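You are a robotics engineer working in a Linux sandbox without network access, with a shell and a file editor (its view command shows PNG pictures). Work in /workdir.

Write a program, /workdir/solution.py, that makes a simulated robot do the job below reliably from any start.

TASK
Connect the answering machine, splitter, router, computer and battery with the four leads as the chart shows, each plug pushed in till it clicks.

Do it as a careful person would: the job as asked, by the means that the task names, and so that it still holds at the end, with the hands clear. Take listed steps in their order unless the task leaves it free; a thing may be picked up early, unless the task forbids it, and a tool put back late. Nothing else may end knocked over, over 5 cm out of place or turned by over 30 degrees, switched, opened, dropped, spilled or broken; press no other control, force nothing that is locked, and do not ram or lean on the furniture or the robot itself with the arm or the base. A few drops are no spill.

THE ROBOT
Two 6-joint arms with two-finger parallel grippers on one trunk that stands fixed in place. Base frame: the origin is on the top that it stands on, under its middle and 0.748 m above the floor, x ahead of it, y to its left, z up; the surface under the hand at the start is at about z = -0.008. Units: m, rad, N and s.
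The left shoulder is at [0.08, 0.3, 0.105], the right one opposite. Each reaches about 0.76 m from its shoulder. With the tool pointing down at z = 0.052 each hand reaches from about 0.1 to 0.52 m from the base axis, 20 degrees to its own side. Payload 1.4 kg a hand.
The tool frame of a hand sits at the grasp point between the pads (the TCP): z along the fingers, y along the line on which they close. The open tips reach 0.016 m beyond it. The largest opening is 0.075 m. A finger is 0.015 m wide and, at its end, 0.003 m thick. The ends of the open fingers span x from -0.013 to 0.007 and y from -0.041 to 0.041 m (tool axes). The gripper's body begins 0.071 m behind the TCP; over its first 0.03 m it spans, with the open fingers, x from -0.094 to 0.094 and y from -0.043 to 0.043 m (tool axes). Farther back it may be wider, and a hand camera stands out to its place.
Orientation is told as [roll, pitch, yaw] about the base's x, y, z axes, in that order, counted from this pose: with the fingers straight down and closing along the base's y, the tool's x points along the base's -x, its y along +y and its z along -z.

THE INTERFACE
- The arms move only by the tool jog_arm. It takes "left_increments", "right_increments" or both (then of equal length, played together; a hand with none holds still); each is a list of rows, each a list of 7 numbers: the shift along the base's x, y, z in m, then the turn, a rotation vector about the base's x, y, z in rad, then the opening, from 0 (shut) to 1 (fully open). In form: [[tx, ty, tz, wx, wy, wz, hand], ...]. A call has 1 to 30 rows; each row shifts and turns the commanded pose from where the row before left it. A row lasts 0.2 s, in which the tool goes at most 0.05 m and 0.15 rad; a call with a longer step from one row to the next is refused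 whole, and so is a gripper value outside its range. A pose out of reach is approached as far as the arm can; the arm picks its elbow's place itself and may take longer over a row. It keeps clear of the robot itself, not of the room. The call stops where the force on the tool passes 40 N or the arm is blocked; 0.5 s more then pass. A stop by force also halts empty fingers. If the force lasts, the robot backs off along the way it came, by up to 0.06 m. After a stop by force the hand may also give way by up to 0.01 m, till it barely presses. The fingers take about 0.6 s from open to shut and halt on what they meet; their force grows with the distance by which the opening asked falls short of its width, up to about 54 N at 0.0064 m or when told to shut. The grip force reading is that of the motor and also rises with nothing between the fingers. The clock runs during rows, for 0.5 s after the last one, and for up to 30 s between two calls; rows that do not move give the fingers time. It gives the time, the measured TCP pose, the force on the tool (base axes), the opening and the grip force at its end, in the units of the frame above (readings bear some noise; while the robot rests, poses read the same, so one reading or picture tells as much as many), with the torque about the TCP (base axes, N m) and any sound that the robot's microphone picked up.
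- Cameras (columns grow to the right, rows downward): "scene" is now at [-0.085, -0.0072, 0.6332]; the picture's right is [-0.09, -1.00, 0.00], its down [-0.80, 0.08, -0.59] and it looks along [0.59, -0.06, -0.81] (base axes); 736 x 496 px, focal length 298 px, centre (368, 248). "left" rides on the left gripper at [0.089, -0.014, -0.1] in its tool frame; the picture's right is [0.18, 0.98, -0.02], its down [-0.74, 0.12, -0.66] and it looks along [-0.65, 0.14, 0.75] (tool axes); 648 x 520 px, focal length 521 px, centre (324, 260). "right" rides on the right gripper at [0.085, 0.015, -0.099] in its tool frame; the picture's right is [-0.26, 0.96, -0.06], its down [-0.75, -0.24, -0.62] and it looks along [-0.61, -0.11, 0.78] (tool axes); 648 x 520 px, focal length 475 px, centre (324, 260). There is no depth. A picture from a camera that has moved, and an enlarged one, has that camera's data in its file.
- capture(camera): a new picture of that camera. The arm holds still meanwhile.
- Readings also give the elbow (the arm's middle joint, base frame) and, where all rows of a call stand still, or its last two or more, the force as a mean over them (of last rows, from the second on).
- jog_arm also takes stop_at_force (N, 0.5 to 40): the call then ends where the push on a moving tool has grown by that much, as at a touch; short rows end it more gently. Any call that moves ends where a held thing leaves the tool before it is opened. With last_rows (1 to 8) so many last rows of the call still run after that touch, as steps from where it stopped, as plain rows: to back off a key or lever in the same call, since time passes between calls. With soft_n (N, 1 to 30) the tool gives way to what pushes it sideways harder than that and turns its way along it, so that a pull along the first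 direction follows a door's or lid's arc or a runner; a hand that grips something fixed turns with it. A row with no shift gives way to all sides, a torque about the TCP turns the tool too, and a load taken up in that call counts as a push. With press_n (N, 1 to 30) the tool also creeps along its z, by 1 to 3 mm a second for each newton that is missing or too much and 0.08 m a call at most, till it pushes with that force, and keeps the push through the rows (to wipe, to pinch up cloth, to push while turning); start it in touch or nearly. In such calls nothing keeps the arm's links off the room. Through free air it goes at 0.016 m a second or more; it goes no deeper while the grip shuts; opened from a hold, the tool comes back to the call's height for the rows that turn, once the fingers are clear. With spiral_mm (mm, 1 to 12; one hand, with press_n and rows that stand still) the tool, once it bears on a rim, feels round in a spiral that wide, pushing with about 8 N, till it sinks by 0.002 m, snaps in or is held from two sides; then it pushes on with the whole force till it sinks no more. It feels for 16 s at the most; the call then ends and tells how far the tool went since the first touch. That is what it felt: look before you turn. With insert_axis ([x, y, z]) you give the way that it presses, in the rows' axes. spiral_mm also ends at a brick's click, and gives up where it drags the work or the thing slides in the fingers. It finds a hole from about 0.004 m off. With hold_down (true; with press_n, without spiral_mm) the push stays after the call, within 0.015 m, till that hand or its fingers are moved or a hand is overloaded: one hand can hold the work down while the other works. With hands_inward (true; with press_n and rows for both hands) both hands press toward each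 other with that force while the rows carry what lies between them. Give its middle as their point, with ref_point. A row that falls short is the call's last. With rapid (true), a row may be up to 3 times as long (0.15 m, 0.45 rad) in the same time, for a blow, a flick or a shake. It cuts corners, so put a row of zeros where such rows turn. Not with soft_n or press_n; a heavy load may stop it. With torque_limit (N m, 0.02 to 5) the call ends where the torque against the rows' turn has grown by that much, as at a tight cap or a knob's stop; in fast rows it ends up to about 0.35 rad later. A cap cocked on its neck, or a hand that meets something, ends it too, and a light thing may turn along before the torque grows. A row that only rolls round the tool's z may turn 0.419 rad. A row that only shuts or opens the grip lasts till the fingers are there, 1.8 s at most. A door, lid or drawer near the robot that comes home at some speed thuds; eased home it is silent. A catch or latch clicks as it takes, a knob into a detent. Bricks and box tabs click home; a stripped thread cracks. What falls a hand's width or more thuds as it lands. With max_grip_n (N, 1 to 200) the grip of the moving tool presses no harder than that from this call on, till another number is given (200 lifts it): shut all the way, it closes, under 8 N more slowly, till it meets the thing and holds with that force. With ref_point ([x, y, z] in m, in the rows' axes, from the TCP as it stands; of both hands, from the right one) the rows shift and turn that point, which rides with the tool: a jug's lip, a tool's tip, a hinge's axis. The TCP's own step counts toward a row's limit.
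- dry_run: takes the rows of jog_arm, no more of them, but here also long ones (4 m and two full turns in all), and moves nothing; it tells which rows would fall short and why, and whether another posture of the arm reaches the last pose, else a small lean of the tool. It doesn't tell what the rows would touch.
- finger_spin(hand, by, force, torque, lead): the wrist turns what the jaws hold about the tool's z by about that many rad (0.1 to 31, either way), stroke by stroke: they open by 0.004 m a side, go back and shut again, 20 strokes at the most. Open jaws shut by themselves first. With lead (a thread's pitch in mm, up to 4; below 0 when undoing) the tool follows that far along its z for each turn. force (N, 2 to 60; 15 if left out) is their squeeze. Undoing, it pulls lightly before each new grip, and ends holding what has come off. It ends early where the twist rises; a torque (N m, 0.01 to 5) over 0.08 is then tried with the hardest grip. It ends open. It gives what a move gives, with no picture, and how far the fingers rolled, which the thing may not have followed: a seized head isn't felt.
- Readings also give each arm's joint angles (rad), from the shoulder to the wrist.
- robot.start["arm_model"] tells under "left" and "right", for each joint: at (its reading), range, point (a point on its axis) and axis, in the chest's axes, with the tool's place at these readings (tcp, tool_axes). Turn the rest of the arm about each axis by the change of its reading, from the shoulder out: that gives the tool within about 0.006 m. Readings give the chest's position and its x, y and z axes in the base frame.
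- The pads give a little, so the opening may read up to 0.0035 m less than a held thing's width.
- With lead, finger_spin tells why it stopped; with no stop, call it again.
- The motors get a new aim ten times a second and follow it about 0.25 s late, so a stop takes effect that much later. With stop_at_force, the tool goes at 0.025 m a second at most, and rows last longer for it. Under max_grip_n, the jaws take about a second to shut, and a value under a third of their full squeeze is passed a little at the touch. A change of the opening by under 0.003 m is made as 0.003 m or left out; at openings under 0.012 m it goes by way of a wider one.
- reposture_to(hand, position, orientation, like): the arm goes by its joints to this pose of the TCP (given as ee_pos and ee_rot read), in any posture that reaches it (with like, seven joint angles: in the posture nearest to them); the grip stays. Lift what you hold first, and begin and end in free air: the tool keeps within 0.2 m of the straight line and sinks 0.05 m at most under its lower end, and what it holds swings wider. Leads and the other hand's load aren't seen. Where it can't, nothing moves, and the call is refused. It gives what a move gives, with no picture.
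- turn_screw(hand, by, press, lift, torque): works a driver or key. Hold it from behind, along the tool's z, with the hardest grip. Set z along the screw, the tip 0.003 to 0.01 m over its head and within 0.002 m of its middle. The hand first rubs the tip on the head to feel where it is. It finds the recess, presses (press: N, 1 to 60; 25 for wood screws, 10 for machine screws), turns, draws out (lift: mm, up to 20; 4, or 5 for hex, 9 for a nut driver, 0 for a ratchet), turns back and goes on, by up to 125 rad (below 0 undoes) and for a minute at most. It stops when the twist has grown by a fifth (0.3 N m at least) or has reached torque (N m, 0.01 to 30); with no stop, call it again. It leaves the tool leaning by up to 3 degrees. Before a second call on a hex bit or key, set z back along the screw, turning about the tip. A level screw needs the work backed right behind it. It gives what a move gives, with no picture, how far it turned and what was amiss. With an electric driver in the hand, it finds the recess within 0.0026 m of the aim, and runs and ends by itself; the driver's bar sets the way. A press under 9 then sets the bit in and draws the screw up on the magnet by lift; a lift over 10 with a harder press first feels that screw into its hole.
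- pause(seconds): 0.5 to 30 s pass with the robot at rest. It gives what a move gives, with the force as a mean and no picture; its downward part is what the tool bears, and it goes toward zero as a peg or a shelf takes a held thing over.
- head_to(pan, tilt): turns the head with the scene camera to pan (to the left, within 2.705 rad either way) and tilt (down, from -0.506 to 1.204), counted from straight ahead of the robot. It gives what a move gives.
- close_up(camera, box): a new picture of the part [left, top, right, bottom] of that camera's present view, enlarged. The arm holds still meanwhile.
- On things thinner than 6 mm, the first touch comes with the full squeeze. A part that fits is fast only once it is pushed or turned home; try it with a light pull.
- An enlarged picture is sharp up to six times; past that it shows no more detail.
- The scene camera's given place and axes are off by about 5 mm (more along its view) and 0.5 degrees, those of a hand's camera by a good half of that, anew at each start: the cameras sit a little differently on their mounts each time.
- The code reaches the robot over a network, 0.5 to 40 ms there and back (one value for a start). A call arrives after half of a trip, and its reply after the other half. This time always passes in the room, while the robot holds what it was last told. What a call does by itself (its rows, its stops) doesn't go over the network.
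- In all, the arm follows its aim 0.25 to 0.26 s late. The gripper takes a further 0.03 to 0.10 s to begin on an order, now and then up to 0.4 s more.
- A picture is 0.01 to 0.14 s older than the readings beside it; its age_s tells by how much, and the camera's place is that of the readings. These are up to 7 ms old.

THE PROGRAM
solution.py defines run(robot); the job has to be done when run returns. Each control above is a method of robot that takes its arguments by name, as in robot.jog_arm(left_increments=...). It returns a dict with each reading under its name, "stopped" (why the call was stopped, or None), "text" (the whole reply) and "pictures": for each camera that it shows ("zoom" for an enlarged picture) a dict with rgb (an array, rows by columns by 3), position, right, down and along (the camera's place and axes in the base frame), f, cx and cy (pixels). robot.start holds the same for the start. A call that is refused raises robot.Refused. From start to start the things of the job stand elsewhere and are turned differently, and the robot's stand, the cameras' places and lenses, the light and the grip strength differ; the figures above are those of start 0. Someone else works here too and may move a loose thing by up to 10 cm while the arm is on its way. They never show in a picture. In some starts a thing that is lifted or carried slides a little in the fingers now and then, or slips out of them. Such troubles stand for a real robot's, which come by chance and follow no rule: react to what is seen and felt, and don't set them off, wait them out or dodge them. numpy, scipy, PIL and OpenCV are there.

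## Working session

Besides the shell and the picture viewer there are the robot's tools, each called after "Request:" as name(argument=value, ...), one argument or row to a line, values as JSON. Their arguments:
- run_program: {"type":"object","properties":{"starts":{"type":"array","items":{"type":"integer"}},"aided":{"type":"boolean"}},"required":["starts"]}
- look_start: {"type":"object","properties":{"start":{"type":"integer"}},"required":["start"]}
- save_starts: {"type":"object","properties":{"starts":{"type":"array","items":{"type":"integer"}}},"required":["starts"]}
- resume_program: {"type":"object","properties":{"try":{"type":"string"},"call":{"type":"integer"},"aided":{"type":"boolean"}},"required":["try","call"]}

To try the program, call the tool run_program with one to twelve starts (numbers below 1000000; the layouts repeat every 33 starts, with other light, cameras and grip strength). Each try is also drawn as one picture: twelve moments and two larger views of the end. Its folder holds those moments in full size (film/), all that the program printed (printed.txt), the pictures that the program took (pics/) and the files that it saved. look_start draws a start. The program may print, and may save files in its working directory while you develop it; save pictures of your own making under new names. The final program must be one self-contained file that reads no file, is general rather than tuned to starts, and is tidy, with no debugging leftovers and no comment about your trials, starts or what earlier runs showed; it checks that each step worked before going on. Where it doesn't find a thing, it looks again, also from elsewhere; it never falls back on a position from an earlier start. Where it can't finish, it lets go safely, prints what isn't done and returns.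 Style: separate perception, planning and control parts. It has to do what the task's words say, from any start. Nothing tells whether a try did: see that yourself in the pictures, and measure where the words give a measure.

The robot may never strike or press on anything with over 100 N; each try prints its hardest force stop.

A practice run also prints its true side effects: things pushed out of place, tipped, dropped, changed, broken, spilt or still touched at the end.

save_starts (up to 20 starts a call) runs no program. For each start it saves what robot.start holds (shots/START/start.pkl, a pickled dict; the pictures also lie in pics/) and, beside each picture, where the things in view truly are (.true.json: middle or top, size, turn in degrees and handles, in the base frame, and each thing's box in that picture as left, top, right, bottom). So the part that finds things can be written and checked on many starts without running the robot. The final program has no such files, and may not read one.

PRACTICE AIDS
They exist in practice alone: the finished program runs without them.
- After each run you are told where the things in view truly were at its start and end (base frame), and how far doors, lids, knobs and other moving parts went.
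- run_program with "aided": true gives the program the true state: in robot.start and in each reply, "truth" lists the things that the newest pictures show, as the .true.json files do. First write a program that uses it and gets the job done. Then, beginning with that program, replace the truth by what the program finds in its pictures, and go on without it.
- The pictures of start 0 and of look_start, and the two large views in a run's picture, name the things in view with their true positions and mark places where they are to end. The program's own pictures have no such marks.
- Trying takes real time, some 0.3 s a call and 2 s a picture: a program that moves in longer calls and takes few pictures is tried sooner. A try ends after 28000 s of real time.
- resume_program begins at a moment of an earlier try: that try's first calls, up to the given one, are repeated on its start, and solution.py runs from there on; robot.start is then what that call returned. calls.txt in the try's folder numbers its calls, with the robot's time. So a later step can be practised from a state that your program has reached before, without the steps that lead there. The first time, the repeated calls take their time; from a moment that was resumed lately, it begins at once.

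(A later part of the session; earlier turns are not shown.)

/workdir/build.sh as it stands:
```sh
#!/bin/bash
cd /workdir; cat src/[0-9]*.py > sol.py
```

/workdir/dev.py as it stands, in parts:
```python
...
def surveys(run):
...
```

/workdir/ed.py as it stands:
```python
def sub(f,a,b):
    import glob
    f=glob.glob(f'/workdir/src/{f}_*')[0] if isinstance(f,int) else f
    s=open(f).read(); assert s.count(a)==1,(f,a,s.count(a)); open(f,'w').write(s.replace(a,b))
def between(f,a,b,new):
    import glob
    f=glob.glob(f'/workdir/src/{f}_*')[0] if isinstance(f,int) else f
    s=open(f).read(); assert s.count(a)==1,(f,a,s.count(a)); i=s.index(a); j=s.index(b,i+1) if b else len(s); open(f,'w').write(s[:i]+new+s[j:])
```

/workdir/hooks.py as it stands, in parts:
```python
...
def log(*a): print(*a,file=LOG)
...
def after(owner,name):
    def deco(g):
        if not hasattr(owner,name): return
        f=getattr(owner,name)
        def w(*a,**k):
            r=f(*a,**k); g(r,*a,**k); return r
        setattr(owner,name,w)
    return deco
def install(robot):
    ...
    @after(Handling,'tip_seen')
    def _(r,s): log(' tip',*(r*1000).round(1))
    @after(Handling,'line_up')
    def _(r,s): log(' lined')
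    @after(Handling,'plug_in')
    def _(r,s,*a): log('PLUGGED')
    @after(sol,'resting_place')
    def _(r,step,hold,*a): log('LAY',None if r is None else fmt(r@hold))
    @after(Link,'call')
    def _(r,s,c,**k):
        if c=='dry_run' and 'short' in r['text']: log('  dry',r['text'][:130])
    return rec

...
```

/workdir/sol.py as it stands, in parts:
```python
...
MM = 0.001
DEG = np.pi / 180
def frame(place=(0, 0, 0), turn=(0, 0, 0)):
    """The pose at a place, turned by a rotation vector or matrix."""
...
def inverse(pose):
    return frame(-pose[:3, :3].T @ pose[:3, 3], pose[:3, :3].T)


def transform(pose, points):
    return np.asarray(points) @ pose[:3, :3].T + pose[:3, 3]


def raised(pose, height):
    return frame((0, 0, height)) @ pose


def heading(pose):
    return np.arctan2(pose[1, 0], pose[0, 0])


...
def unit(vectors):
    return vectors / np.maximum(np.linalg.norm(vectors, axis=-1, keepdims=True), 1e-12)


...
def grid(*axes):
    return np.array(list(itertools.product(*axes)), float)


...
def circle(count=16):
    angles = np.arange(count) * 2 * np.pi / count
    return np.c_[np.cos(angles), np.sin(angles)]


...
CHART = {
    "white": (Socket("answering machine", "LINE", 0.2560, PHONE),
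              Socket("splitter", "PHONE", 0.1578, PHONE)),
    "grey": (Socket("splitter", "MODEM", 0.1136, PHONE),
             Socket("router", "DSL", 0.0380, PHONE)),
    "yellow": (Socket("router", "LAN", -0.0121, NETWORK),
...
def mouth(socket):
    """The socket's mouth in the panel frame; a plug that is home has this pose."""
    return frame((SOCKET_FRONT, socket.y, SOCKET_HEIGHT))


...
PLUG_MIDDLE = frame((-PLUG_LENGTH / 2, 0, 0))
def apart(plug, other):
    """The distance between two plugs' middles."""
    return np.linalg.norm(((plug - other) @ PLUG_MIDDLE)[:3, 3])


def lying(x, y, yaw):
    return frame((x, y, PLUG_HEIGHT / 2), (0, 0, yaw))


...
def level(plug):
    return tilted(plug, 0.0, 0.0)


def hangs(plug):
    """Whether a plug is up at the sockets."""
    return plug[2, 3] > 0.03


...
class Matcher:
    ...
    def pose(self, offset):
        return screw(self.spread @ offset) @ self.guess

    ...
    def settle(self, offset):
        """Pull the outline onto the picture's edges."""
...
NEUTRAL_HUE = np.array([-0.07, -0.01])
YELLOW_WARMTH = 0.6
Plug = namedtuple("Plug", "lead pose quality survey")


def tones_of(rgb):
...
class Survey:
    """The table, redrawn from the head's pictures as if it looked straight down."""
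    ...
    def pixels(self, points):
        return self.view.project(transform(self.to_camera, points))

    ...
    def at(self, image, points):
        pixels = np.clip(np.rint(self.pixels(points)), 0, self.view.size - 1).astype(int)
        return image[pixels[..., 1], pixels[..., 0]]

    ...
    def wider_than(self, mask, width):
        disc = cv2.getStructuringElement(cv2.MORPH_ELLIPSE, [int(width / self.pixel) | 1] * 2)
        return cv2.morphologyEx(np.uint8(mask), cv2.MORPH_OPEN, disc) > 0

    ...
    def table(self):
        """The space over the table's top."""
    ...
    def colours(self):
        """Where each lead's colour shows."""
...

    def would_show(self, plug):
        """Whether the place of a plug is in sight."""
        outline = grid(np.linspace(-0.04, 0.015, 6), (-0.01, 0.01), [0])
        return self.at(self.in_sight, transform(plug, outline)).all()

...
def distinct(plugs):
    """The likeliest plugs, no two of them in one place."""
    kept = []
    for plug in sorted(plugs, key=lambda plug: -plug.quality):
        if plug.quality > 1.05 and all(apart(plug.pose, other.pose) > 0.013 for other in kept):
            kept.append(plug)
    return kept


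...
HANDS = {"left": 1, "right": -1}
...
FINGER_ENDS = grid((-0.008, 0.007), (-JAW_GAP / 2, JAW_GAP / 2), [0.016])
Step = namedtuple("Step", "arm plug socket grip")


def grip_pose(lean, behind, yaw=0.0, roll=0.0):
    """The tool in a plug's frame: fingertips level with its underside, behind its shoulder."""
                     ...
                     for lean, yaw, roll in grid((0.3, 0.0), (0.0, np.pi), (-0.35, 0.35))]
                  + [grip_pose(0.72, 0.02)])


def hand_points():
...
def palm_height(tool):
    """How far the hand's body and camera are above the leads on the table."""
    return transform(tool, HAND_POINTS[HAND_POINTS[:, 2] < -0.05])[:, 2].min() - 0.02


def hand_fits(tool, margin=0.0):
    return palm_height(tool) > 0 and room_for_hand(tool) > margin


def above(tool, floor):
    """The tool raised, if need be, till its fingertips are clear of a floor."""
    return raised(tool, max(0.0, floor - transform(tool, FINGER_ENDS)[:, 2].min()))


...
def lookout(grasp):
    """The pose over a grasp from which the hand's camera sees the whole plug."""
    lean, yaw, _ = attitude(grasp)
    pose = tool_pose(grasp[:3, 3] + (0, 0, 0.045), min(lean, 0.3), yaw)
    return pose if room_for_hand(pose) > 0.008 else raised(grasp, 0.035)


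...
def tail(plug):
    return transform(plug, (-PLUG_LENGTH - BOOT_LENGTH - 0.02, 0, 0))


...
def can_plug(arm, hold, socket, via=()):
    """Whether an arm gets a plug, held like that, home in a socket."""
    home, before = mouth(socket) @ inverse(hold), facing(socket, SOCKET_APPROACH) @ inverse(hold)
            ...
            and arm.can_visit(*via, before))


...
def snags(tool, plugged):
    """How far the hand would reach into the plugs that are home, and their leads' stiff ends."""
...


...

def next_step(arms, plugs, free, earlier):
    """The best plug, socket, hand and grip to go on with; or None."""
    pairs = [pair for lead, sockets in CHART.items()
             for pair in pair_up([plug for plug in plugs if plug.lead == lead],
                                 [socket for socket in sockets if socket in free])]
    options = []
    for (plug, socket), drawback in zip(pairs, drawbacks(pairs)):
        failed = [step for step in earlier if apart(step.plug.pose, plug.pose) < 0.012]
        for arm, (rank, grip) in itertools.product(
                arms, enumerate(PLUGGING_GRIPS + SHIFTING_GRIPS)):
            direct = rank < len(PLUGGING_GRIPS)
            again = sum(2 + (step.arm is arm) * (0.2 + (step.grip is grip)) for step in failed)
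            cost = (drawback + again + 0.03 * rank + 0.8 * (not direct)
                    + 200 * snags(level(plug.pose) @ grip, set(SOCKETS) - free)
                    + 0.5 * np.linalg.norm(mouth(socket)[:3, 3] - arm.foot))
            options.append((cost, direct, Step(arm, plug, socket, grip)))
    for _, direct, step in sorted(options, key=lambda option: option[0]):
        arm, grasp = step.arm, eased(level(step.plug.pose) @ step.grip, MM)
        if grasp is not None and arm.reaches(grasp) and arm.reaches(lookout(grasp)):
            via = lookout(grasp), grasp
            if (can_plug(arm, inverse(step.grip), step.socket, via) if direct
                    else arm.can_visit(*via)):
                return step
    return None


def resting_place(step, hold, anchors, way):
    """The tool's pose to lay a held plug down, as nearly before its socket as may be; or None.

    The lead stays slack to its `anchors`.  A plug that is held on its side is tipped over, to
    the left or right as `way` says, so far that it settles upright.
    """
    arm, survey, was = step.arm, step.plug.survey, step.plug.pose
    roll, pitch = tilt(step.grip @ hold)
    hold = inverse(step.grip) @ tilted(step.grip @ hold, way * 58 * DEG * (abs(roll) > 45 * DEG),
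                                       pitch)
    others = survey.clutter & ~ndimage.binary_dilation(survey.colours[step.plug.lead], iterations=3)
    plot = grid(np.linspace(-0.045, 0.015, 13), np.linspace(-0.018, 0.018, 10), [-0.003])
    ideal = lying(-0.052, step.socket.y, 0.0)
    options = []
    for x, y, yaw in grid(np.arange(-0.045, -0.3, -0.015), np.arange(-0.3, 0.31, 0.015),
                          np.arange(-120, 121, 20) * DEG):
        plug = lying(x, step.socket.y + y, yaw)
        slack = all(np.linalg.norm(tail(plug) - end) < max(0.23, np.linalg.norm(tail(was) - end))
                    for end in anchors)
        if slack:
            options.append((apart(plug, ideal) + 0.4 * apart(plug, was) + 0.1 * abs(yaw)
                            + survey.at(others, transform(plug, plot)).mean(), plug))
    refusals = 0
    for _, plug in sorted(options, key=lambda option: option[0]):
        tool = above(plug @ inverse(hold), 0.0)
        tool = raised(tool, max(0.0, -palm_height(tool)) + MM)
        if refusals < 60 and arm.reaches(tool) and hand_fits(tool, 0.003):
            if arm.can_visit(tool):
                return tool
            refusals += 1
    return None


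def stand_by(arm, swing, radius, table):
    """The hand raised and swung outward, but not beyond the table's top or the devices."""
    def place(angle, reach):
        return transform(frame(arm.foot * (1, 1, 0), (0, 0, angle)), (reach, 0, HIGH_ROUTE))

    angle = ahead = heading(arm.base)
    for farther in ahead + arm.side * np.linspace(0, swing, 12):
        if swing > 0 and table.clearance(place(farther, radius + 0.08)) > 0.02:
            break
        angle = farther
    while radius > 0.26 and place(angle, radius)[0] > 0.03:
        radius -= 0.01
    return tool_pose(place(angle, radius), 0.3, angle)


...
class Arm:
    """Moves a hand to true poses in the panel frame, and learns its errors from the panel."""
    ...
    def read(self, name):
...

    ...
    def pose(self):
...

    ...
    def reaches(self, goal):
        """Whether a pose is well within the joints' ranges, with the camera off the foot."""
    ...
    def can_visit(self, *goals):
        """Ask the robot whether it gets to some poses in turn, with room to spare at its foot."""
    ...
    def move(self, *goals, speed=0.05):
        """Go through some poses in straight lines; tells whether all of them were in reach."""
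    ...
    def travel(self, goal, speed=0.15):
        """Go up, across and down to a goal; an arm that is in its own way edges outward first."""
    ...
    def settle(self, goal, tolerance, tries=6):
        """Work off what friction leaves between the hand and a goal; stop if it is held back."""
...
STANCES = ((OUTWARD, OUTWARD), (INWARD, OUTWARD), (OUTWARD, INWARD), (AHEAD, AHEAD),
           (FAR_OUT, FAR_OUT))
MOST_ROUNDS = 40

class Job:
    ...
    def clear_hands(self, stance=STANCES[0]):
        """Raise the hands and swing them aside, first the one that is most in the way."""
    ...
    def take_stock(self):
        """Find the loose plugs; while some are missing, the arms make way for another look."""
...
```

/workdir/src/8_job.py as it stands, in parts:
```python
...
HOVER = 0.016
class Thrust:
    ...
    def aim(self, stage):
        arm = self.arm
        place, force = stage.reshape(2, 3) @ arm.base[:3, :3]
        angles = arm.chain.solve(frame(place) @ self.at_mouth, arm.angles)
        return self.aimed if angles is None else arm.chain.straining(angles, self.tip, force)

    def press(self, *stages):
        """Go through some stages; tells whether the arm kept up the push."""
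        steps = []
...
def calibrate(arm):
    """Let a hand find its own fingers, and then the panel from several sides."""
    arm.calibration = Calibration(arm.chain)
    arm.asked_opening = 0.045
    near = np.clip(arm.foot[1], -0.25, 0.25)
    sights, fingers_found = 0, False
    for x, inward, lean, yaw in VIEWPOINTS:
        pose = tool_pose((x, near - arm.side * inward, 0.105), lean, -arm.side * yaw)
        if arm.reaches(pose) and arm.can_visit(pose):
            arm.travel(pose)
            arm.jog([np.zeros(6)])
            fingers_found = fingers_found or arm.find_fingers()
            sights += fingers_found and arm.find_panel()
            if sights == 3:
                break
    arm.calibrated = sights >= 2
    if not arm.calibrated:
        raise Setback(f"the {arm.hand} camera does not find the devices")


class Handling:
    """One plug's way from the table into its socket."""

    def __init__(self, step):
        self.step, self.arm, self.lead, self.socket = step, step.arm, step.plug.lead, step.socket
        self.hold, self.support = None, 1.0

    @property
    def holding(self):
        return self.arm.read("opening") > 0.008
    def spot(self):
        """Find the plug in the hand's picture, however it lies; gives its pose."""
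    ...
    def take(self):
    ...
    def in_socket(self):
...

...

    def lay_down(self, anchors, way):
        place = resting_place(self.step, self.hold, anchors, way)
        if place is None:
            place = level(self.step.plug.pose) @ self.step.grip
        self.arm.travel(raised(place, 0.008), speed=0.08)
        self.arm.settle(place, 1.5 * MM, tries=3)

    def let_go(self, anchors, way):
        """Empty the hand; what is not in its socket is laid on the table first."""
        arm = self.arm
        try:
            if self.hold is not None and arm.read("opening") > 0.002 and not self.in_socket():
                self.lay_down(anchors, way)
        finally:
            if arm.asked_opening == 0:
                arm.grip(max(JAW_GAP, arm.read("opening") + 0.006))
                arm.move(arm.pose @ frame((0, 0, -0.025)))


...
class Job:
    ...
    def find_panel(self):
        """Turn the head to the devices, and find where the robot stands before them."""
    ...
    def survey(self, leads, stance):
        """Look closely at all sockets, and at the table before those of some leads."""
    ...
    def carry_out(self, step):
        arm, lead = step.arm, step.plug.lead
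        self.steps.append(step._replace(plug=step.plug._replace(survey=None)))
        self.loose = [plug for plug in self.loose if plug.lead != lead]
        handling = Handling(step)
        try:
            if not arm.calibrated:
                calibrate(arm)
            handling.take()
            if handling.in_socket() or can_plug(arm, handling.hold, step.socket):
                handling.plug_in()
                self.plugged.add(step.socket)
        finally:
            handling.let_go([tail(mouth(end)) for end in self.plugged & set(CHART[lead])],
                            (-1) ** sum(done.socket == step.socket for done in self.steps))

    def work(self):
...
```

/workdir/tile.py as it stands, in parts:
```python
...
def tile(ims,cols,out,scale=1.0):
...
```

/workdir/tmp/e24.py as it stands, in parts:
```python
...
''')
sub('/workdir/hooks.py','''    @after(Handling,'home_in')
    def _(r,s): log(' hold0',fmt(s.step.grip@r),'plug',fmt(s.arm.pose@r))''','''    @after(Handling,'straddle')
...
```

View /workdir/tmp/t.png

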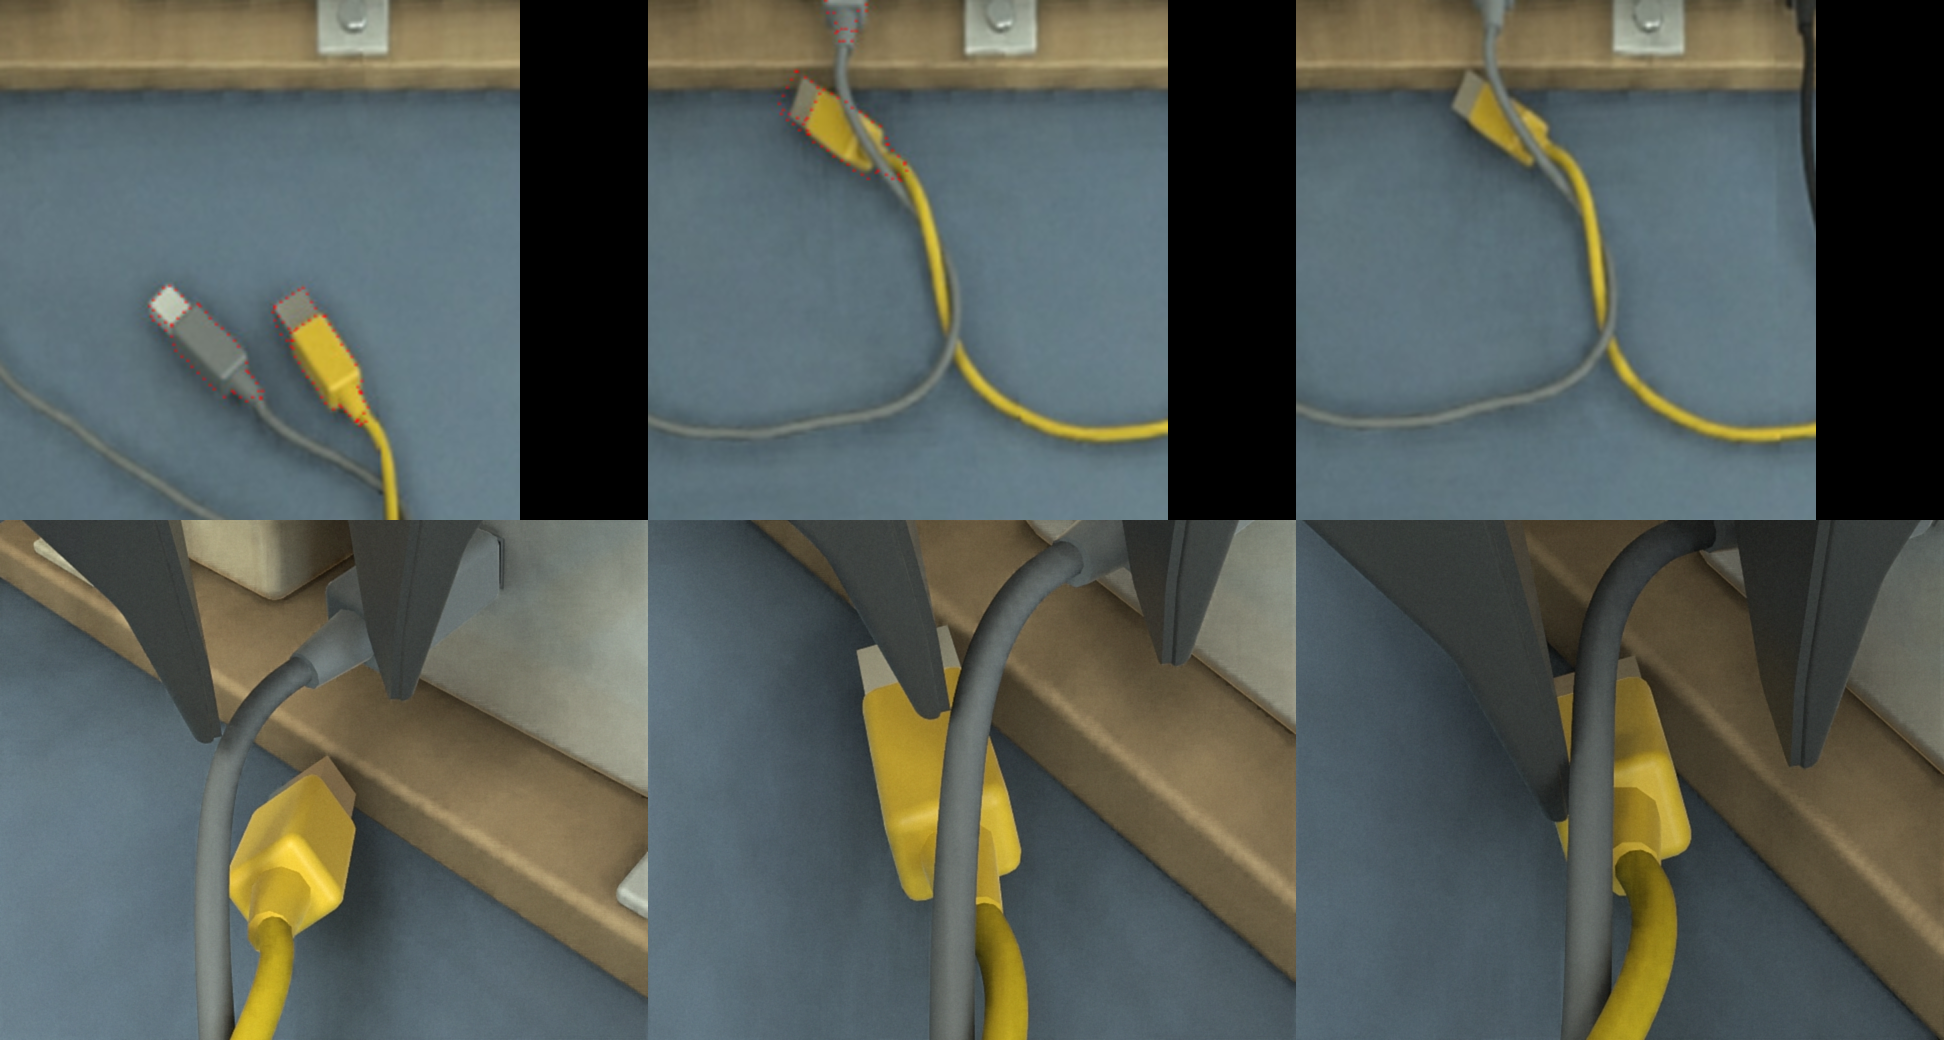

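```bash
cd /workdir && cat tmp/det2.py dev.py tile.py | cut -c1-220
```

```text
import sys; sys.path.insert(0,'/workdir')
import sol,dev,numpy as np,re
for run in sys.argv[1:]:
    old={int(l.split()[0][5:]):l.split()[1:] for l in open('runs/'+run+'/log.txt') if l.startswith(' seen')}
    last=-99
    for n,vs,head,pl in dev.surveys('runs/'+run):
        if n-last<12 or head is None: last=n; continue
        last=n
        S=sol.Survey(vs,head,sol.WORK_AREA,.0007)
        leads=[l for l in sol.CHART if set(sol.CHART[l])-pl]
        r=sol.distinct([p for l in leads for p in S.loose_plugs(l)])
        print(run[9:],n,' '.join(f'{p.lead[0]}{p.quality:.2f}'+(f'@{p.pose[0,3]*1000:.0f},{p.pose[1,3]*1000:.0f}' if p.pose[0,3]>-.05 or p.quality<1.25 else '') for p in r),'|',' '.join(x[0]+x[2:6] for x in old.get(n,[])
import pickle, cv2, numpy as np, time
class Rec:
    def __init__(s,robot):
        s._r=robot; s.start=robot.start; s.Refused=robot.Refused; s._f=open('rec.pkl','wb'); s._put('start',{},robot.start); s.n=0
    def _put(s,name,kw,r):
        r=dict(r); r['pictures']={k:{**v,'rgb':cv2.imencode('.png',v['rgb'])[1]} for k,v in r.get('pictures',{}).items()}
        pickle.dump((name,kw,r),s._f); s._f.flush()
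    def __getattr__(s,name):
        def f(**kw):
            s.n+=1
            try: r=getattr(s._r,name)(**kw)
            except s.Refused as e:
                s._put(name,kw,{'refused':str(e)}); raise
            s._put(name,kw,r); return r
        return f
def load(path,dec=True):
    out=[]
    with open(path+'/rec.pkl','rb') as f:
        while True:
            try: e=pickle.load(f)
            except EOFError: break
            if dec:
                for v in e[2]['pictures'].values(): v['rgb']=cv2.imdecode(v['rgb'],1)
            out.append(e)
    return out
class Replay:
    """plays recorded replies back, whatever is asked"""
    class Refused(Exception): pass
    def __init__(s,path,stop=None):
        s.R=load(path,dec=False); s.n=0; s.start=s._get(0); s.stop=stop or len(s.R)-1
    def _get(s,n):
        r=dict(s.R[n][2]); r['pictures']={k:{**v,'rgb':cv2.imdecode(v['rgb'],1)} for k,v in r['pictures'].items()}
        return r
    def __getattr__(s,name):
        def f(**kw):
            s.n+=1
            if s.n>s.stop: raise SystemExit('end')
            if s.R[s.n][0]!=name: raise SystemExit(f'diverged at {s.n}: {name} vs {s.R[s.n][0]}')
            if 'refused' in s.R[s.n][2]: raise s.Refused(s.R[s.n][2]['refused'])
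            return s._get(s.n)
        return f
def surveys(run):
    import sol,re
    R=load(run,dec=False)
    def V(n):
        p=dict(list(R[n][2]['pictures'].values())[0]); p['rgb']=cv2.imdecode(p['rgb'],1); return sol.View.of(p)
    clicks=[]; 
    for l in open(run+'/log.txt'):
        if l.startswith('STEP') and 'None' not in l: cur=re.findall(r"'(\w+)'",l)[1:3]
        if 'snap' in l: clicks.append((int(l.split()[0][1:]),float(re.findall(r'\[([^]]*)\]',l)[1].split()[1])/1000))
    head=None
    for n,e in enumerate(R):
        if e[0]=='capture' and e[1]['camera']=='scene' and n+1<len(R) and R[n+1][0]=='close_up':
            m=n+1
            while m<len(R) and R[m][0]=='close_up': m+=1
            vs=[V(k) for k in range(n,m)]
            head=sol.find_head(vs[0],sol.inverse(sol.guess_panel(vs[0]))@vs[0].stated if head is None else head)
            yield m-1,vs,head,{min(sol.SOCKETS,key=lambda s:abs(s.y-y)) for k,y in clicks if k<n}
import sys,cv2,numpy as np
def tile(ims,cols,out,scale=1.0):
    h=max(i.shape[0] for i in ims); w=max(i.shape[1] for i in ims)
    ims=[cv2.copyMakeBorder(i,0,h-i.shape[0],0,w-i.shape[1],0) for i in ims]
    while len(ims)%cols: ims.append(ims[0]*0)
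    m=np.vstack([np.hstack(ims[i:i+cols]) for i in range(0,len(ims),cols)])
    if scale!=1: m=cv2.resize(m,None,fx=scale,fy=scale,interpolation=cv2.INTER_AREA)
    cv2.imwrite(out,m)
if __name__=='__main__':
    ims=[cv2.imread(f) for f in sys.argv[3:]]
    ims=[i[::-1,::-1] if i.shape[1]==648 else i for i in ims]
    tile(ims,int(sys.argv[1]),'/workdir/tmp/t.png',float(sys.argv[2]))
```

```bash
cd /workdir && cat > tmp/fix26.py <<'EOF'
import sys; sys.path.insert(0,'/workdir')
from ed import *
sub(4,'''    def would_show(self, plug):
''','''    def stretches(self, lead):
        """Poses along a lead's cord where it lies alone on the open table."""
        along = np.linspace(-0.01, 0.01, 7)
        cord = grid(along, (-0.7 * MM, 0, 0.7 * MM), [0])
        sides = grid(along, (-0.014, -0.01, -0.006, 0.006, 0.01, 0.014), [0])
        places = self.places(np.argwhere(self.colours[lead])[::3, ::-1], 2 * MM)
        places = places[places[:, 0] < -0.06]
        turns = [frame(turn=(0, 0, yaw)) for yaw in np.arange(0, 180, 6) * DEG]
        worth = np.array([
            self.at(self.colours[lead], transform(turn, cord) + places[:, None]).mean(axis=1)
            * self.at(self.bare, transform(turn, sides) + places[:, None]).all(axis=1)
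            for turn in turns])
        while worth.max(initial=0) > 0.9:
            turn, place = np.unravel_index(worth.argmax(), worth.shape)
            yield frame(places[place]) @ turns[turn]
            worth[:, np.linalg.norm(places - places[place], axis=1) < 0.012] = 0

    def would_show(self, plug):
''')
EOF
python3 tmp/fix26.py; ./build.sh; cat > tmp/st.py <<'EOF'
import sys; sys.path.insert(0,'/workdir')
import sol,dev,numpy as np,cv2,time
from tile import tile
ims=[]
for a in sys.argv[1:]:
    run,k=a.split(':')
    for n,vs,head,pl in dev.surveys('runs/'+run):
        if n<int(k): continue
        S=sol.Survey(vs,head,sol.WORK_AREA,.0007); im=np.uint8(S.view.rgb[:,:,::-1]).copy(); t=time.time()
        for l,c in zip(sol.CHART,[(0,0,255),(0,255,0),(255,0,0),(255,0,255)]):
            for p in S.stretches(l):
                q=S.pixels(sol.transform(p,[(0,-.006,0),(0,.006,0)])).round().astype(int); cv2.line(im,q[0],q[1],c,2)
        print(a,time.time()-t); ims.append(im[60:560,150:1560]); break
tile(ims,2,'tmp/t.png',.7)
EOF
python3 tmp/st.py 025_start110:831 025_start100:100 025_start105:100 025_start120:100 025_start131:100 $(ls -d runs/022* | head -3 | sed 's/runs.//; s/$/:100/')
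```

```text
025_start110:831 6.288754940032959
025_start100:100 7.191255807876587
025_start105:100 7.256335973739624
025_start120:100 4.750961542129517
025_start131:100 6.539509296417236
022_start1039:100 7.429329872131348
022_start30:100 5.7673728466033936
022_start31:100 8.088135719299316
```

View /workdir/tmp/t.png

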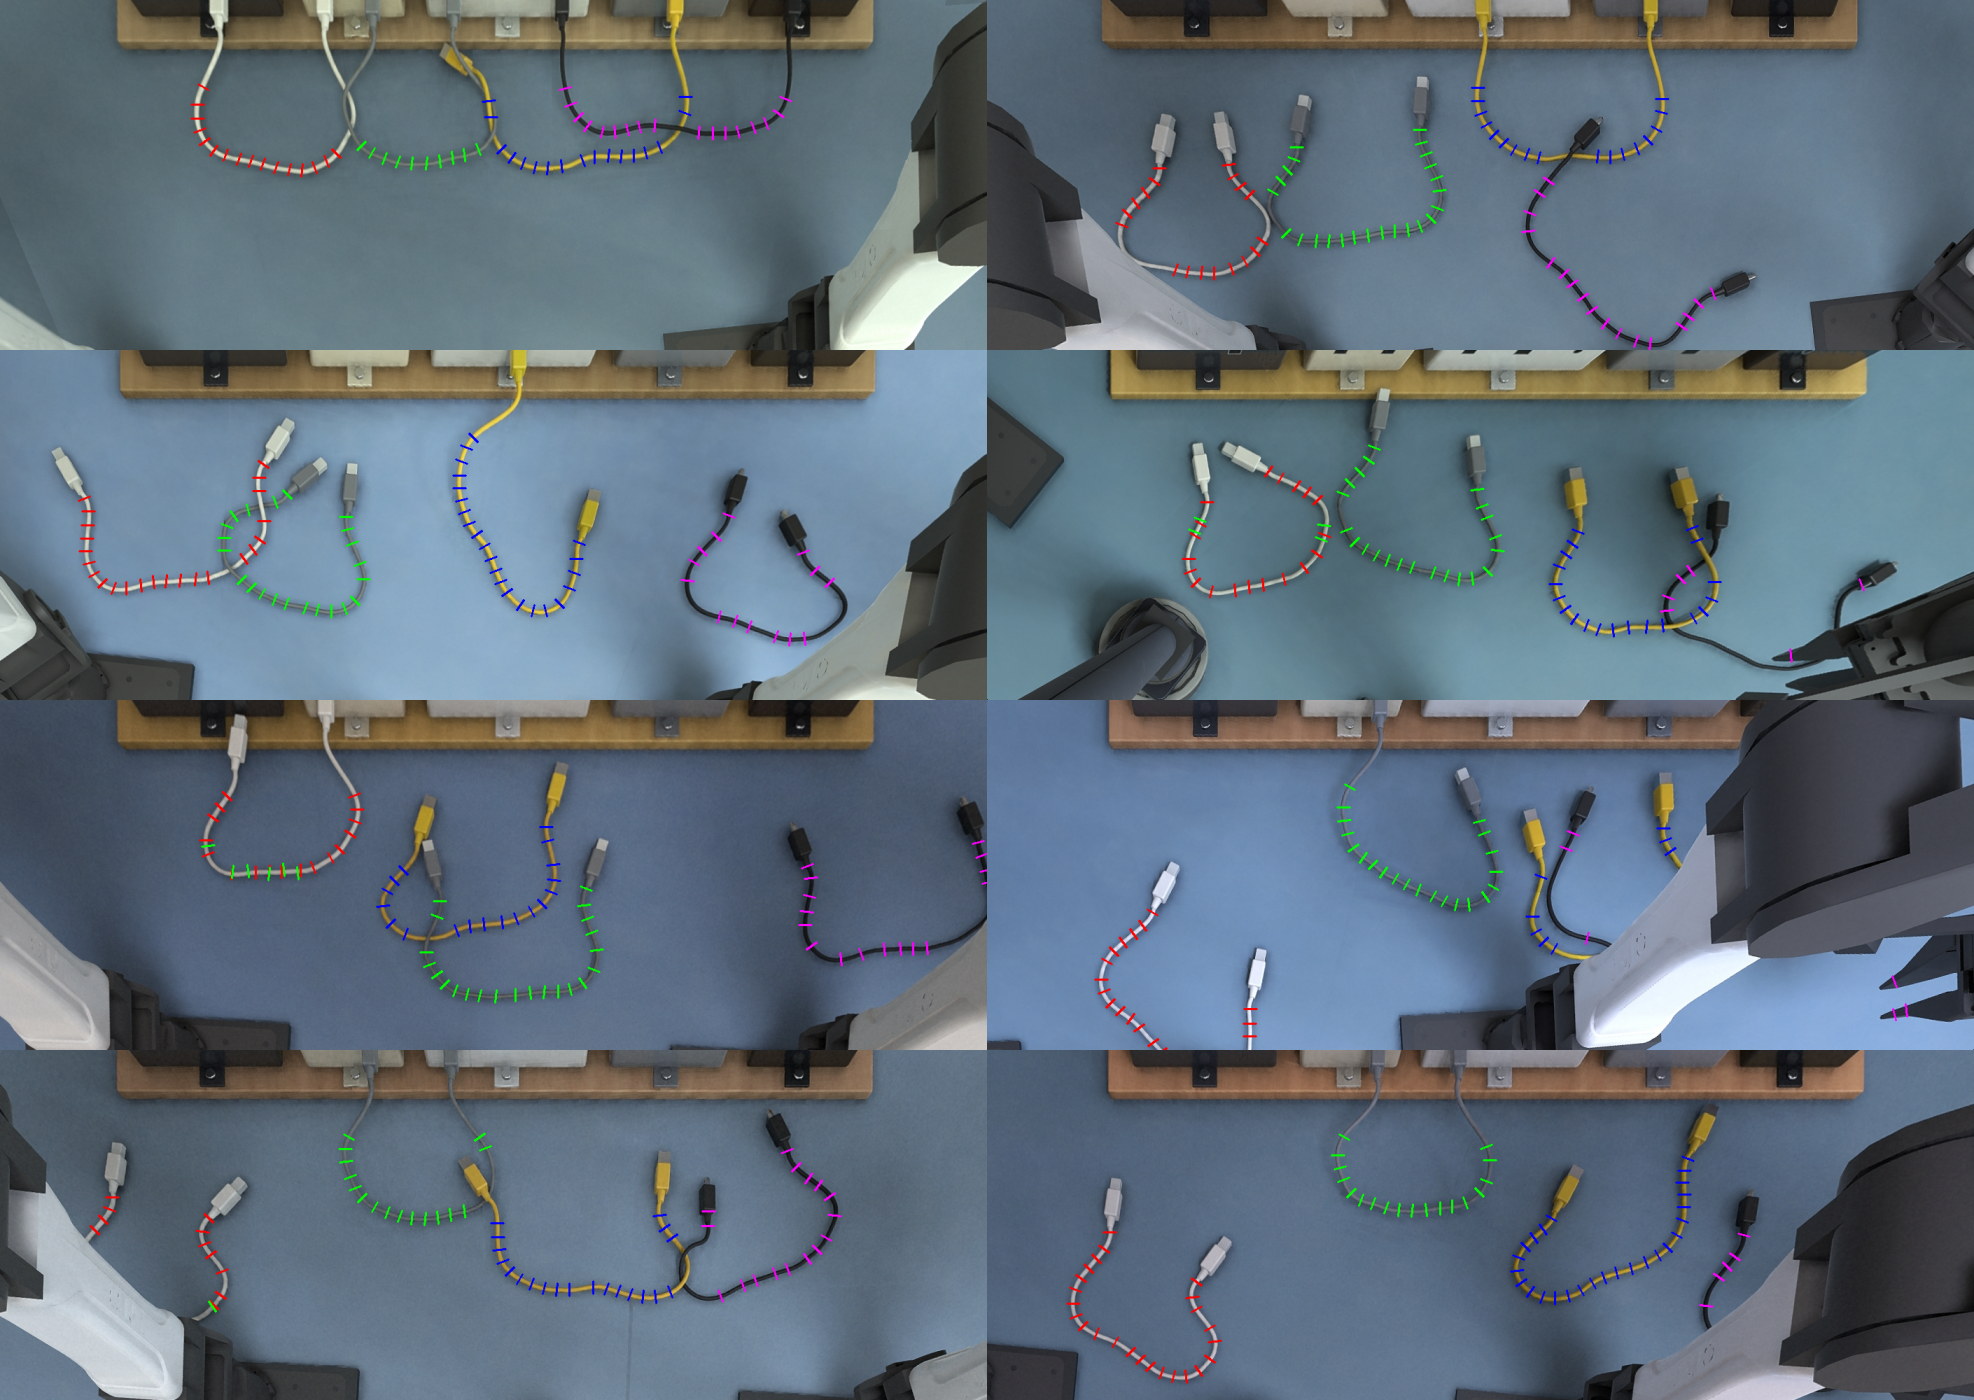

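```bash
cd /workdir && cat > tmp/fix27.py <<'EOF'
import sys; sys.path.insert(0,'/workdir')
from ed import *
between(4,'''    def stretches(self, lead):''','''    def would_show''','''    def stretches(self, lead):
        """Poses along a lead's cord where it lies alone on the open table."""
        own = self.colours[lead] & ~self.wider_than(self.clutter, 0.012)
        # The shaded flank of a white cord looks grey.
        own &= ~ndimage.binary_dilation(self.colours["white"] & ~self.colours["grey"] & ~own,
                                        iterations=3)
        along = np.linspace(-0.01, 0.01, 7)
        cord = grid(along, (-0.7 * MM, 0, 0.7 * MM), [0])
        sides = grid(along, (-0.014, -0.01, -0.007, -0.0045, 0.0045, 0.007, 0.01, 0.014), [0])
        places = self.places(np.argwhere(own)[::2, ::-1], 2 * MM)
        places = places[places[:, 0] < -0.06]
        turns = [frame(turn=(0, 0, yaw)) for yaw in np.arange(0, 180, 6) * DEG]
        worth = np.array([self.at(own, transform(turn, cord) + places[:, None]).mean(axis=1)
                          * self.at(self.bare, transform(turn, sides) + places[:, None]).all(axis=1)
                          for turn in turns])
        while worth.max(initial=0) > 0.9:
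            turn, place = np.unravel_index(worth.argmax(), worth.shape)
            yield frame(places[place]) @ turns[turn]
            worth[:, np.linalg.norm(places - places[place], axis=1) < 0.012] = 0

''')
sub(6,'''def stand_by(arm, swing''','''def next_tug(arms, plug, plugged):
    """Where to pinch a plug's cord and drag it to, so as to draw the plug into the open; or None."""
    place = (plug.pose @ PLUG_MIDDLE)[:3, 3]
    options = []
    for stretch, way in itertools.product(plug.survey.stretches(plug.lead), TUG * circle()):
        start, end = stretch[:3, 3], stretch[:3, 3] + (*way, 0)
        near, far = np.linalg.norm(start - place), np.linalg.norm(end - place)
        if (-0.25 < end[0] < -0.1 and far - near > TUG / 3
                and stays_slack(plug.lead, plugged, start, end, 0.12)):
            for arm, grip in itertools.product(arms, CORD_GRIPS):
                pinch = lying(*start[:2], heading(stretch)) @ grip
                options.append((1.3 * near - far, Tug(arm, pinch, frame((*way, 0)) @ pinch)))
    tugs = (tug for _, tug in sorted(options, key=lambda option: option[0])
            if all(hand_fits(tool, 0.003) and not snags(tool, plugged) and tug.arm.reaches(tool)
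                   for tool in (tug.start, tug.end)))
    return next((tug for tug in itertools.islice(tugs, 60)
                 if tug.arm.can_visit(tug.start, tug.end)), None)


def stand_by(arm, swing''')
sub(6,'''def resting_place(step, hold, anchors, way):
    """The tool's pose to lay a held plug down, as nearly before its socket as may be; or None.

    The lead stays slack to its `anchors`.  A plug that is held on its side is tipped over, to
    the left or right as `way` says, so far that it settles upright.
    """''','''def stays_slack(lead, plugged, start, end, reach):
    """Whether a point of a lead may go from a start to an end without pulling at a socket."""
    anchors = [tail(mouth(socket)) for socket in CHART[lead] if socket in plugged]
    return all(np.linalg.norm(end - anchor) < max(reach, np.linalg.norm(start - anchor))
               for anchor in anchors)


def resting_place(step, hold, way):
    """The tool's pose to lay a held plug down, as nearly before its socket as may be; or None.

    A plug that is held on its side is tipped over, to the left or right as `way` says, so far
    that it settles upright.
    """''')
sub(6,'''        slack = all(np.linalg.norm(tail(plug) - end) < max(0.23, np.linalg.norm(tail(was) - end))
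                    for end in anchors)
        if slack:
''','''        if stays_slack(step.plug.lead, arm.plugged, tail(was), tail(plug), 0.23):
''')
between(6,'''    refusals = 0
''','''

def next_tug''','''    tools = (above(plug @ inverse(hold), 0.0) for plug in cheapest_first(options))
    tools = (raised(tool, max(0.0, -palm_height(tool)) + MM) for tool in tools)
    tools = (tool for tool in tools if arm.reaches(tool) and hand_fits(tool, 0.003))
    return next(filter(arm.can_visit, itertools.islice(tools, MOST_DRY_RUNS)), None)
''')
sub(6,'''    tugs = (tug for _, tug in sorted(options, key=lambda option: option[0])
''','''    tugs = (tug for tug in cheapest_first(options)
''')
sub(6,'itertools.islice(tugs, 60)','itertools.islice(tugs, MOST_DRY_RUNS)')
sub(6,'''            options.append((cost, direct, Step(arm, plug, socket, grip)))
    for _, direct, step in sorted(options, key=lambda option: option[0]):
''','''            options.append((cost, (direct, Step(arm, plug, socket, grip))))
    for direct, step in cheapest_first(options):
''')
sub(6,'''def next_step(arms, plugs, free, earlier):''','''def cheapest_first(options):
    """The choices out of some pairs of cost and choice."""
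    return [choice for _, choice in sorted(options, key=lambda option: option[0])]


def tries_at(plug, steps):
    """Those of some steps that found a plug where it still lies."""
    return [step for step in steps if apart(step.plug.pose, plug.pose) < 0.012]


def next_step(arms, plugs, free, earlier):''')
sub(6,'''        failed = [step for step in earlier if apart(step.plug.pose, plug.pose) < 0.012]
''','''        failed = tries_at(plug, earlier)
''')
sub(6,'''Step = namedtuple("Step", "arm plug socket grip")
''','''TUG = 0.07
MOST_DRY_RUNS = 60
Step = namedtuple("Step", "arm plug socket grip")
Tug = namedtuple("Tug", "arm start end")
''')
sub(6,'''                  + [grip_pose(0.72, 0.02)])
''','''                  + [grip_pose(0.72, 0.02)])
CORD_GRIPS = [grip_pose(0.0, 0.0, yaw) for yaw in (0.0, np.pi)]
''')
# control
sub(8,'''class Handling:
''','''def open_over(arm, grasp):
    """Bring the open hand over a grasp, and take its bearings there."""
    if not arm.calibrated:
        calibrate(arm)
    arm.asked_opening = JAW_GAP
    arm.travel(lookout(grasp))
    arm.jog([np.zeros(6)])
    arm.find_panel()


def release(arm):
    if arm.asked_opening == 0:
        arm.grip(max(JAW_GAP, arm.read("opening") + 0.006))
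        arm.move(arm.pose @ frame((0, 0, -0.025)))


def drag_cord(arm, start, end):
    open_over(arm, start)
    arm.settle(raised(start, HOVER), MM)
    arm.settle(raised(start, -2 * MM), MM)
    try:
        arm.grip(0.0)
        arm.move(raised(start, 0.005), raised(end, 0.005), speed=0.04)
    finally:
        release(arm)


class Handling:
''')
sub(8,'''        arm = self.arm
        arm.asked_opening = JAW_GAP
        arm.travel(lookout(level(self.step.plug.pose) @ self.step.grip))
        arm.jog([np.zeros(6)])
        arm.find_panel()
        plug = self.spot()
''','''        open_over(self.arm, level(self.step.plug.pose) @ self.step.grip)
        plug = self.spot()
''')
between(8,'''    def lay_down(self, anchors, way):''','''        if place is None''','''    def lay_down(self, way):
        place = resting_place(self.step, self.hold, way)
''')
between(8,'''    def let_go(self, anchors, way):''','''

# =====''','''    def let_go(self, way):
        """Empty the hand; what is not in its socket is laid on the table first."""
        try:
            if self.hold is not None and self.arm.read("opening") > 0.002 and not self.in_socket():
                self.lay_down(way)
        finally:
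            release(self.arm)
''')
sub(8,'''            if not arm.calibrated:
                calibrate(arm)
            handling.take()
''','''            handling.take()
''')
sub(8,'''            handling.let_go([tail(mouth(end)) for end in self.plugged & set(CHART[lead])],
                            (-1) ** sum(done.socket == step.socket for done in self.steps))
''','''            handling.let_go((-1) ** sum(done.socket == step.socket for done in self.steps))
''')
EOF
python3 tmp/fix27.py; sed -n '/^class Job/,$p' src/8_job.py | sed -n '55,125p'
```

```text
    def check_sockets(self, survey):
        """Strike off plugs that have come loose; give those that stick in without being home."""
        for lead, socket in {(step.plug.lead, step.socket) for step in self.steps}:
            if survey.would_show(mouth(socket)):
                plug = survey.plug_in(lead, socket)
                if plug is None or apart(plug.pose, mouth(socket)) > 3.5 * MM:
                    self.plugged.discard(socket)
                if plug is not None and socket in self.free:
                    yield plug

    def take_stock(self):
        """Find the loose plugs; while some are missing, the arms make way for another look."""
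        def wanted(lead):
            return len(self.free & set(CHART[lead]))

        def missing():
            return [lead for lead in CHART if wanted(lead)
                    > sum(plug.lead == lead and plug.quality > 1.2 for plug in seen)]

        seen = []
        for stance in STANCES:
            leads = missing()
            survey = self.survey(leads, stance)
            if stance is STANCES[0]:
                seen += [plug for plug in self.loose if not survey.would_show(plug.pose)]
            seen += self.check_sockets(survey)
            seen = distinct(seen + [plug for lead in leads for plug in survey.loose_plugs(lead)])
            if not missing():
                break
        self.clear_hands()
        self.loose = [plug for lead in CHART
                      for plug in [plug for plug in seen if plug.lead == lead][:wanted(lead)]]

    def carry_out(self, step):
        arm, lead = step.arm, step.plug.lead
        self.steps.append(step._replace(plug=step.plug._replace(survey=None)))
        self.loose = [plug for plug in self.loose if plug.lead != lead]
        handling = Handling(step)
        try:
            handling.take()
            if handling.in_socket() or can_plug(arm, handling.hold, step.socket):
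                handling.plug_in()
                self.plugged.add(step.socket)
        finally:
            handling.let_go((-1) ** sum(done.socket == step.socket for done in self.steps))

    def work(self):
        self.find_panel()
        self.arms = [Arm(self.link, hand, self.base, self.plugged) for hand in HANDS]
        stuck = 0
        for _ in range(MOST_ROUNDS):
            try:
                self.take_stock()
                step = next_step(self.arms, self.loose, self.free, self.steps)
                stuck = 0 if step else stuck + 1
                if not self.free or stuck == 2:
                    break
                if step:
                    self.carry_out(step)
            except Setback as setback:
                print(f"Trying again, as {setback}.")
        self.clear_hands()


def run(robot):
    job = Job(robot)
    try:
        job.work()
    except Setback as setback:
        print(f"Giving up, as {setback}.")
```

```bash
cd /workdir && cat > tmp/fix28.py <<'EOF'
import sys; sys.path.insert(0,'/workdir')
from ed import *
sub(4,'''    def would_show(self, plug):
''','''    def hidden_plug(self, lead, socket):
        """A plug at the place where a cord, followed from before a socket, runs out of sight."""
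        places = [stretch[:3, 3] for stretch in self.stretches(lead)]
        trail = [np.array([x, socket.y, 0]) for x in (0.0, -0.06)]
        while places:
            gaps = np.linalg.norm(places - trail[-1], axis=1)
            if gaps.min() > 0.08 and len(trail) > 2:
                break
            trail.append(places.pop(gaps.argmin()))
        x, y, _ = trail[-1] + 0.04 * unit(trail[-1] - trail[-2])
        return Plug(lead, lying(x, y, 0.0) @ inverse(PLUG_MIDDLE), 0.0, self)

    def would_show(self, plug):
''')
sub(4,'''YELLOW_WARMTH = 0.6
''','''YELLOW_WARMTH = 0.6
# The qualities of a sighting from which it may be a plug, and from which it surely is one.
POSSIBLE, SURE = 1.05, 1.2
''')
sub(4,'plug.quality > 1.05 and','plug.quality > POSSIBLE and')
sub(8,'plug.quality > 1.2 for','plug.quality > SURE for')
between(8,'''    def work(self):''','''        self.clear_hands()


def run''','''    def draw_out(self, stuck):
        """Drag one of some plugs, or else one that does not show, into the open by its cord."""
        leads = [lead for lead in CHART if self.free & set(CHART[lead])]
        survey = self.survey(leads, STANCES[0])
        plugs = [plug._replace(survey=survey) for plug in stuck if plug.quality > SURE]
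        plugs += [survey.hidden_plug(lead, max(CHART[lead], key=lambda end: end in self.plugged))
                  for lead in leads]
        for plug in plugs:
            if tug := next_tug(self.arms, plug, self.plugged):
                self.forget(plug.lead)
                drag_cord(*tug)
                return

    def work(self):
        self.find_panel()
        self.arms = [Arm(self.link, hand, self.base, self.plugged) for hand in HANDS]
        tugs = 0
        for _ in range(MOST_ROUNDS):
            try:
                self.take_stock()
                step = next_step(self.arms, self.loose, self.free, self.steps)
                if step and (tugs or not is_stuck(step.plug, self.steps)):
                    tugs = 0
                    self.carry_out(step)
                elif self.free and tugs < MOST_TUGS:
                    tugs += 1
                    self.draw_out([step.plug] if step else self.loose)
                else:
                    break
            except Setback as setback:
                print(f"Trying again, as {setback}.")
''')
sub(8,'''    def carry_out(self, step):
        arm, lead = step.arm, step.plug.lead
        self.steps.append(step._replace(plug=step.plug._replace(survey=None)))
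        self.loose = [plug for plug in self.loose if plug.lead != lead]
''','''    def forget(self, lead):
        self.loose = [plug for plug in self.loose if plug.lead != lead]

    def carry_out(self, step):
        self.steps.append(step._replace(plug=step.plug._replace(survey=None)))
        self.forget(step.plug.lead)
''')
sub(8,'or can_plug(arm, handling.hold','or can_plug(step.arm, handling.hold')
sub(8,'MOST_ROUNDS = 40','MOST_ROUNDS, MOST_TUGS = 40, 4')
sub(6,'''def next_step(arms, plugs, free, earlier):''','''def is_stuck(plug, steps):
    return not hangs(plug.pose) and len(tries_at(plug, steps)) >= (2 if plug.quality > SURE else 1)


def next_step(arms, plugs, free, earlier):''')
sub('/workdir/hooks.py','''    @after(Link,'call')''','''    @after(sol,'next_tug')
    def _(r,arms,plug,pl): log('TUG',plug.lead[0],round(plug.quality,2),*(plug.pose[:2,3]*1000).round(),*([r.arm.hand[0],*(r.start[:2,3]*1000).round(),*(r.end[:2,3]*1000).round()] if r else [None]))
    @after(Link,'call')''')
EOF
python3 tmp/fix28.py; ./build.sh; python3 tmp/st.py 025_start110:831 025_start120:100 025_start131:100 022_start30:100; grep -n "^8[23][0-9]" runs/025_start110/calls.txt | head -20 | cut -c1-120
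```

```text
025_start110:831 0.5608525276184082
025_start120:100 0.7689187526702881
025_start131:100 0.6329469680786133
022_start30:100 0.7030751705169678
820:820 876.7 s jog_arm
821:821 877.8 s jog_arm
822:822 879.4 s jog_arm
823:823 880.7 s jog_arm
824:824 882.0 s jog_arm
825:825 883.1 s jog_arm
826:826 889.1 s jog_arm
827:827 889.1 s capture
828:828 889.3 s close_up
829:829 889.4 s close_up
830:830 889.4 s close_up
831:831 889.4 s close_up
832:832 892.5 s jog_arm
833:833 898.3 s jog_arm
834:834 898.3 s capture
835:835 898.3 s close_up
836:836 898.4 s close_up
837:837 898.4 s close_up
838:838 898.4 s close_up
839:839 904.6 s jog_arm
```

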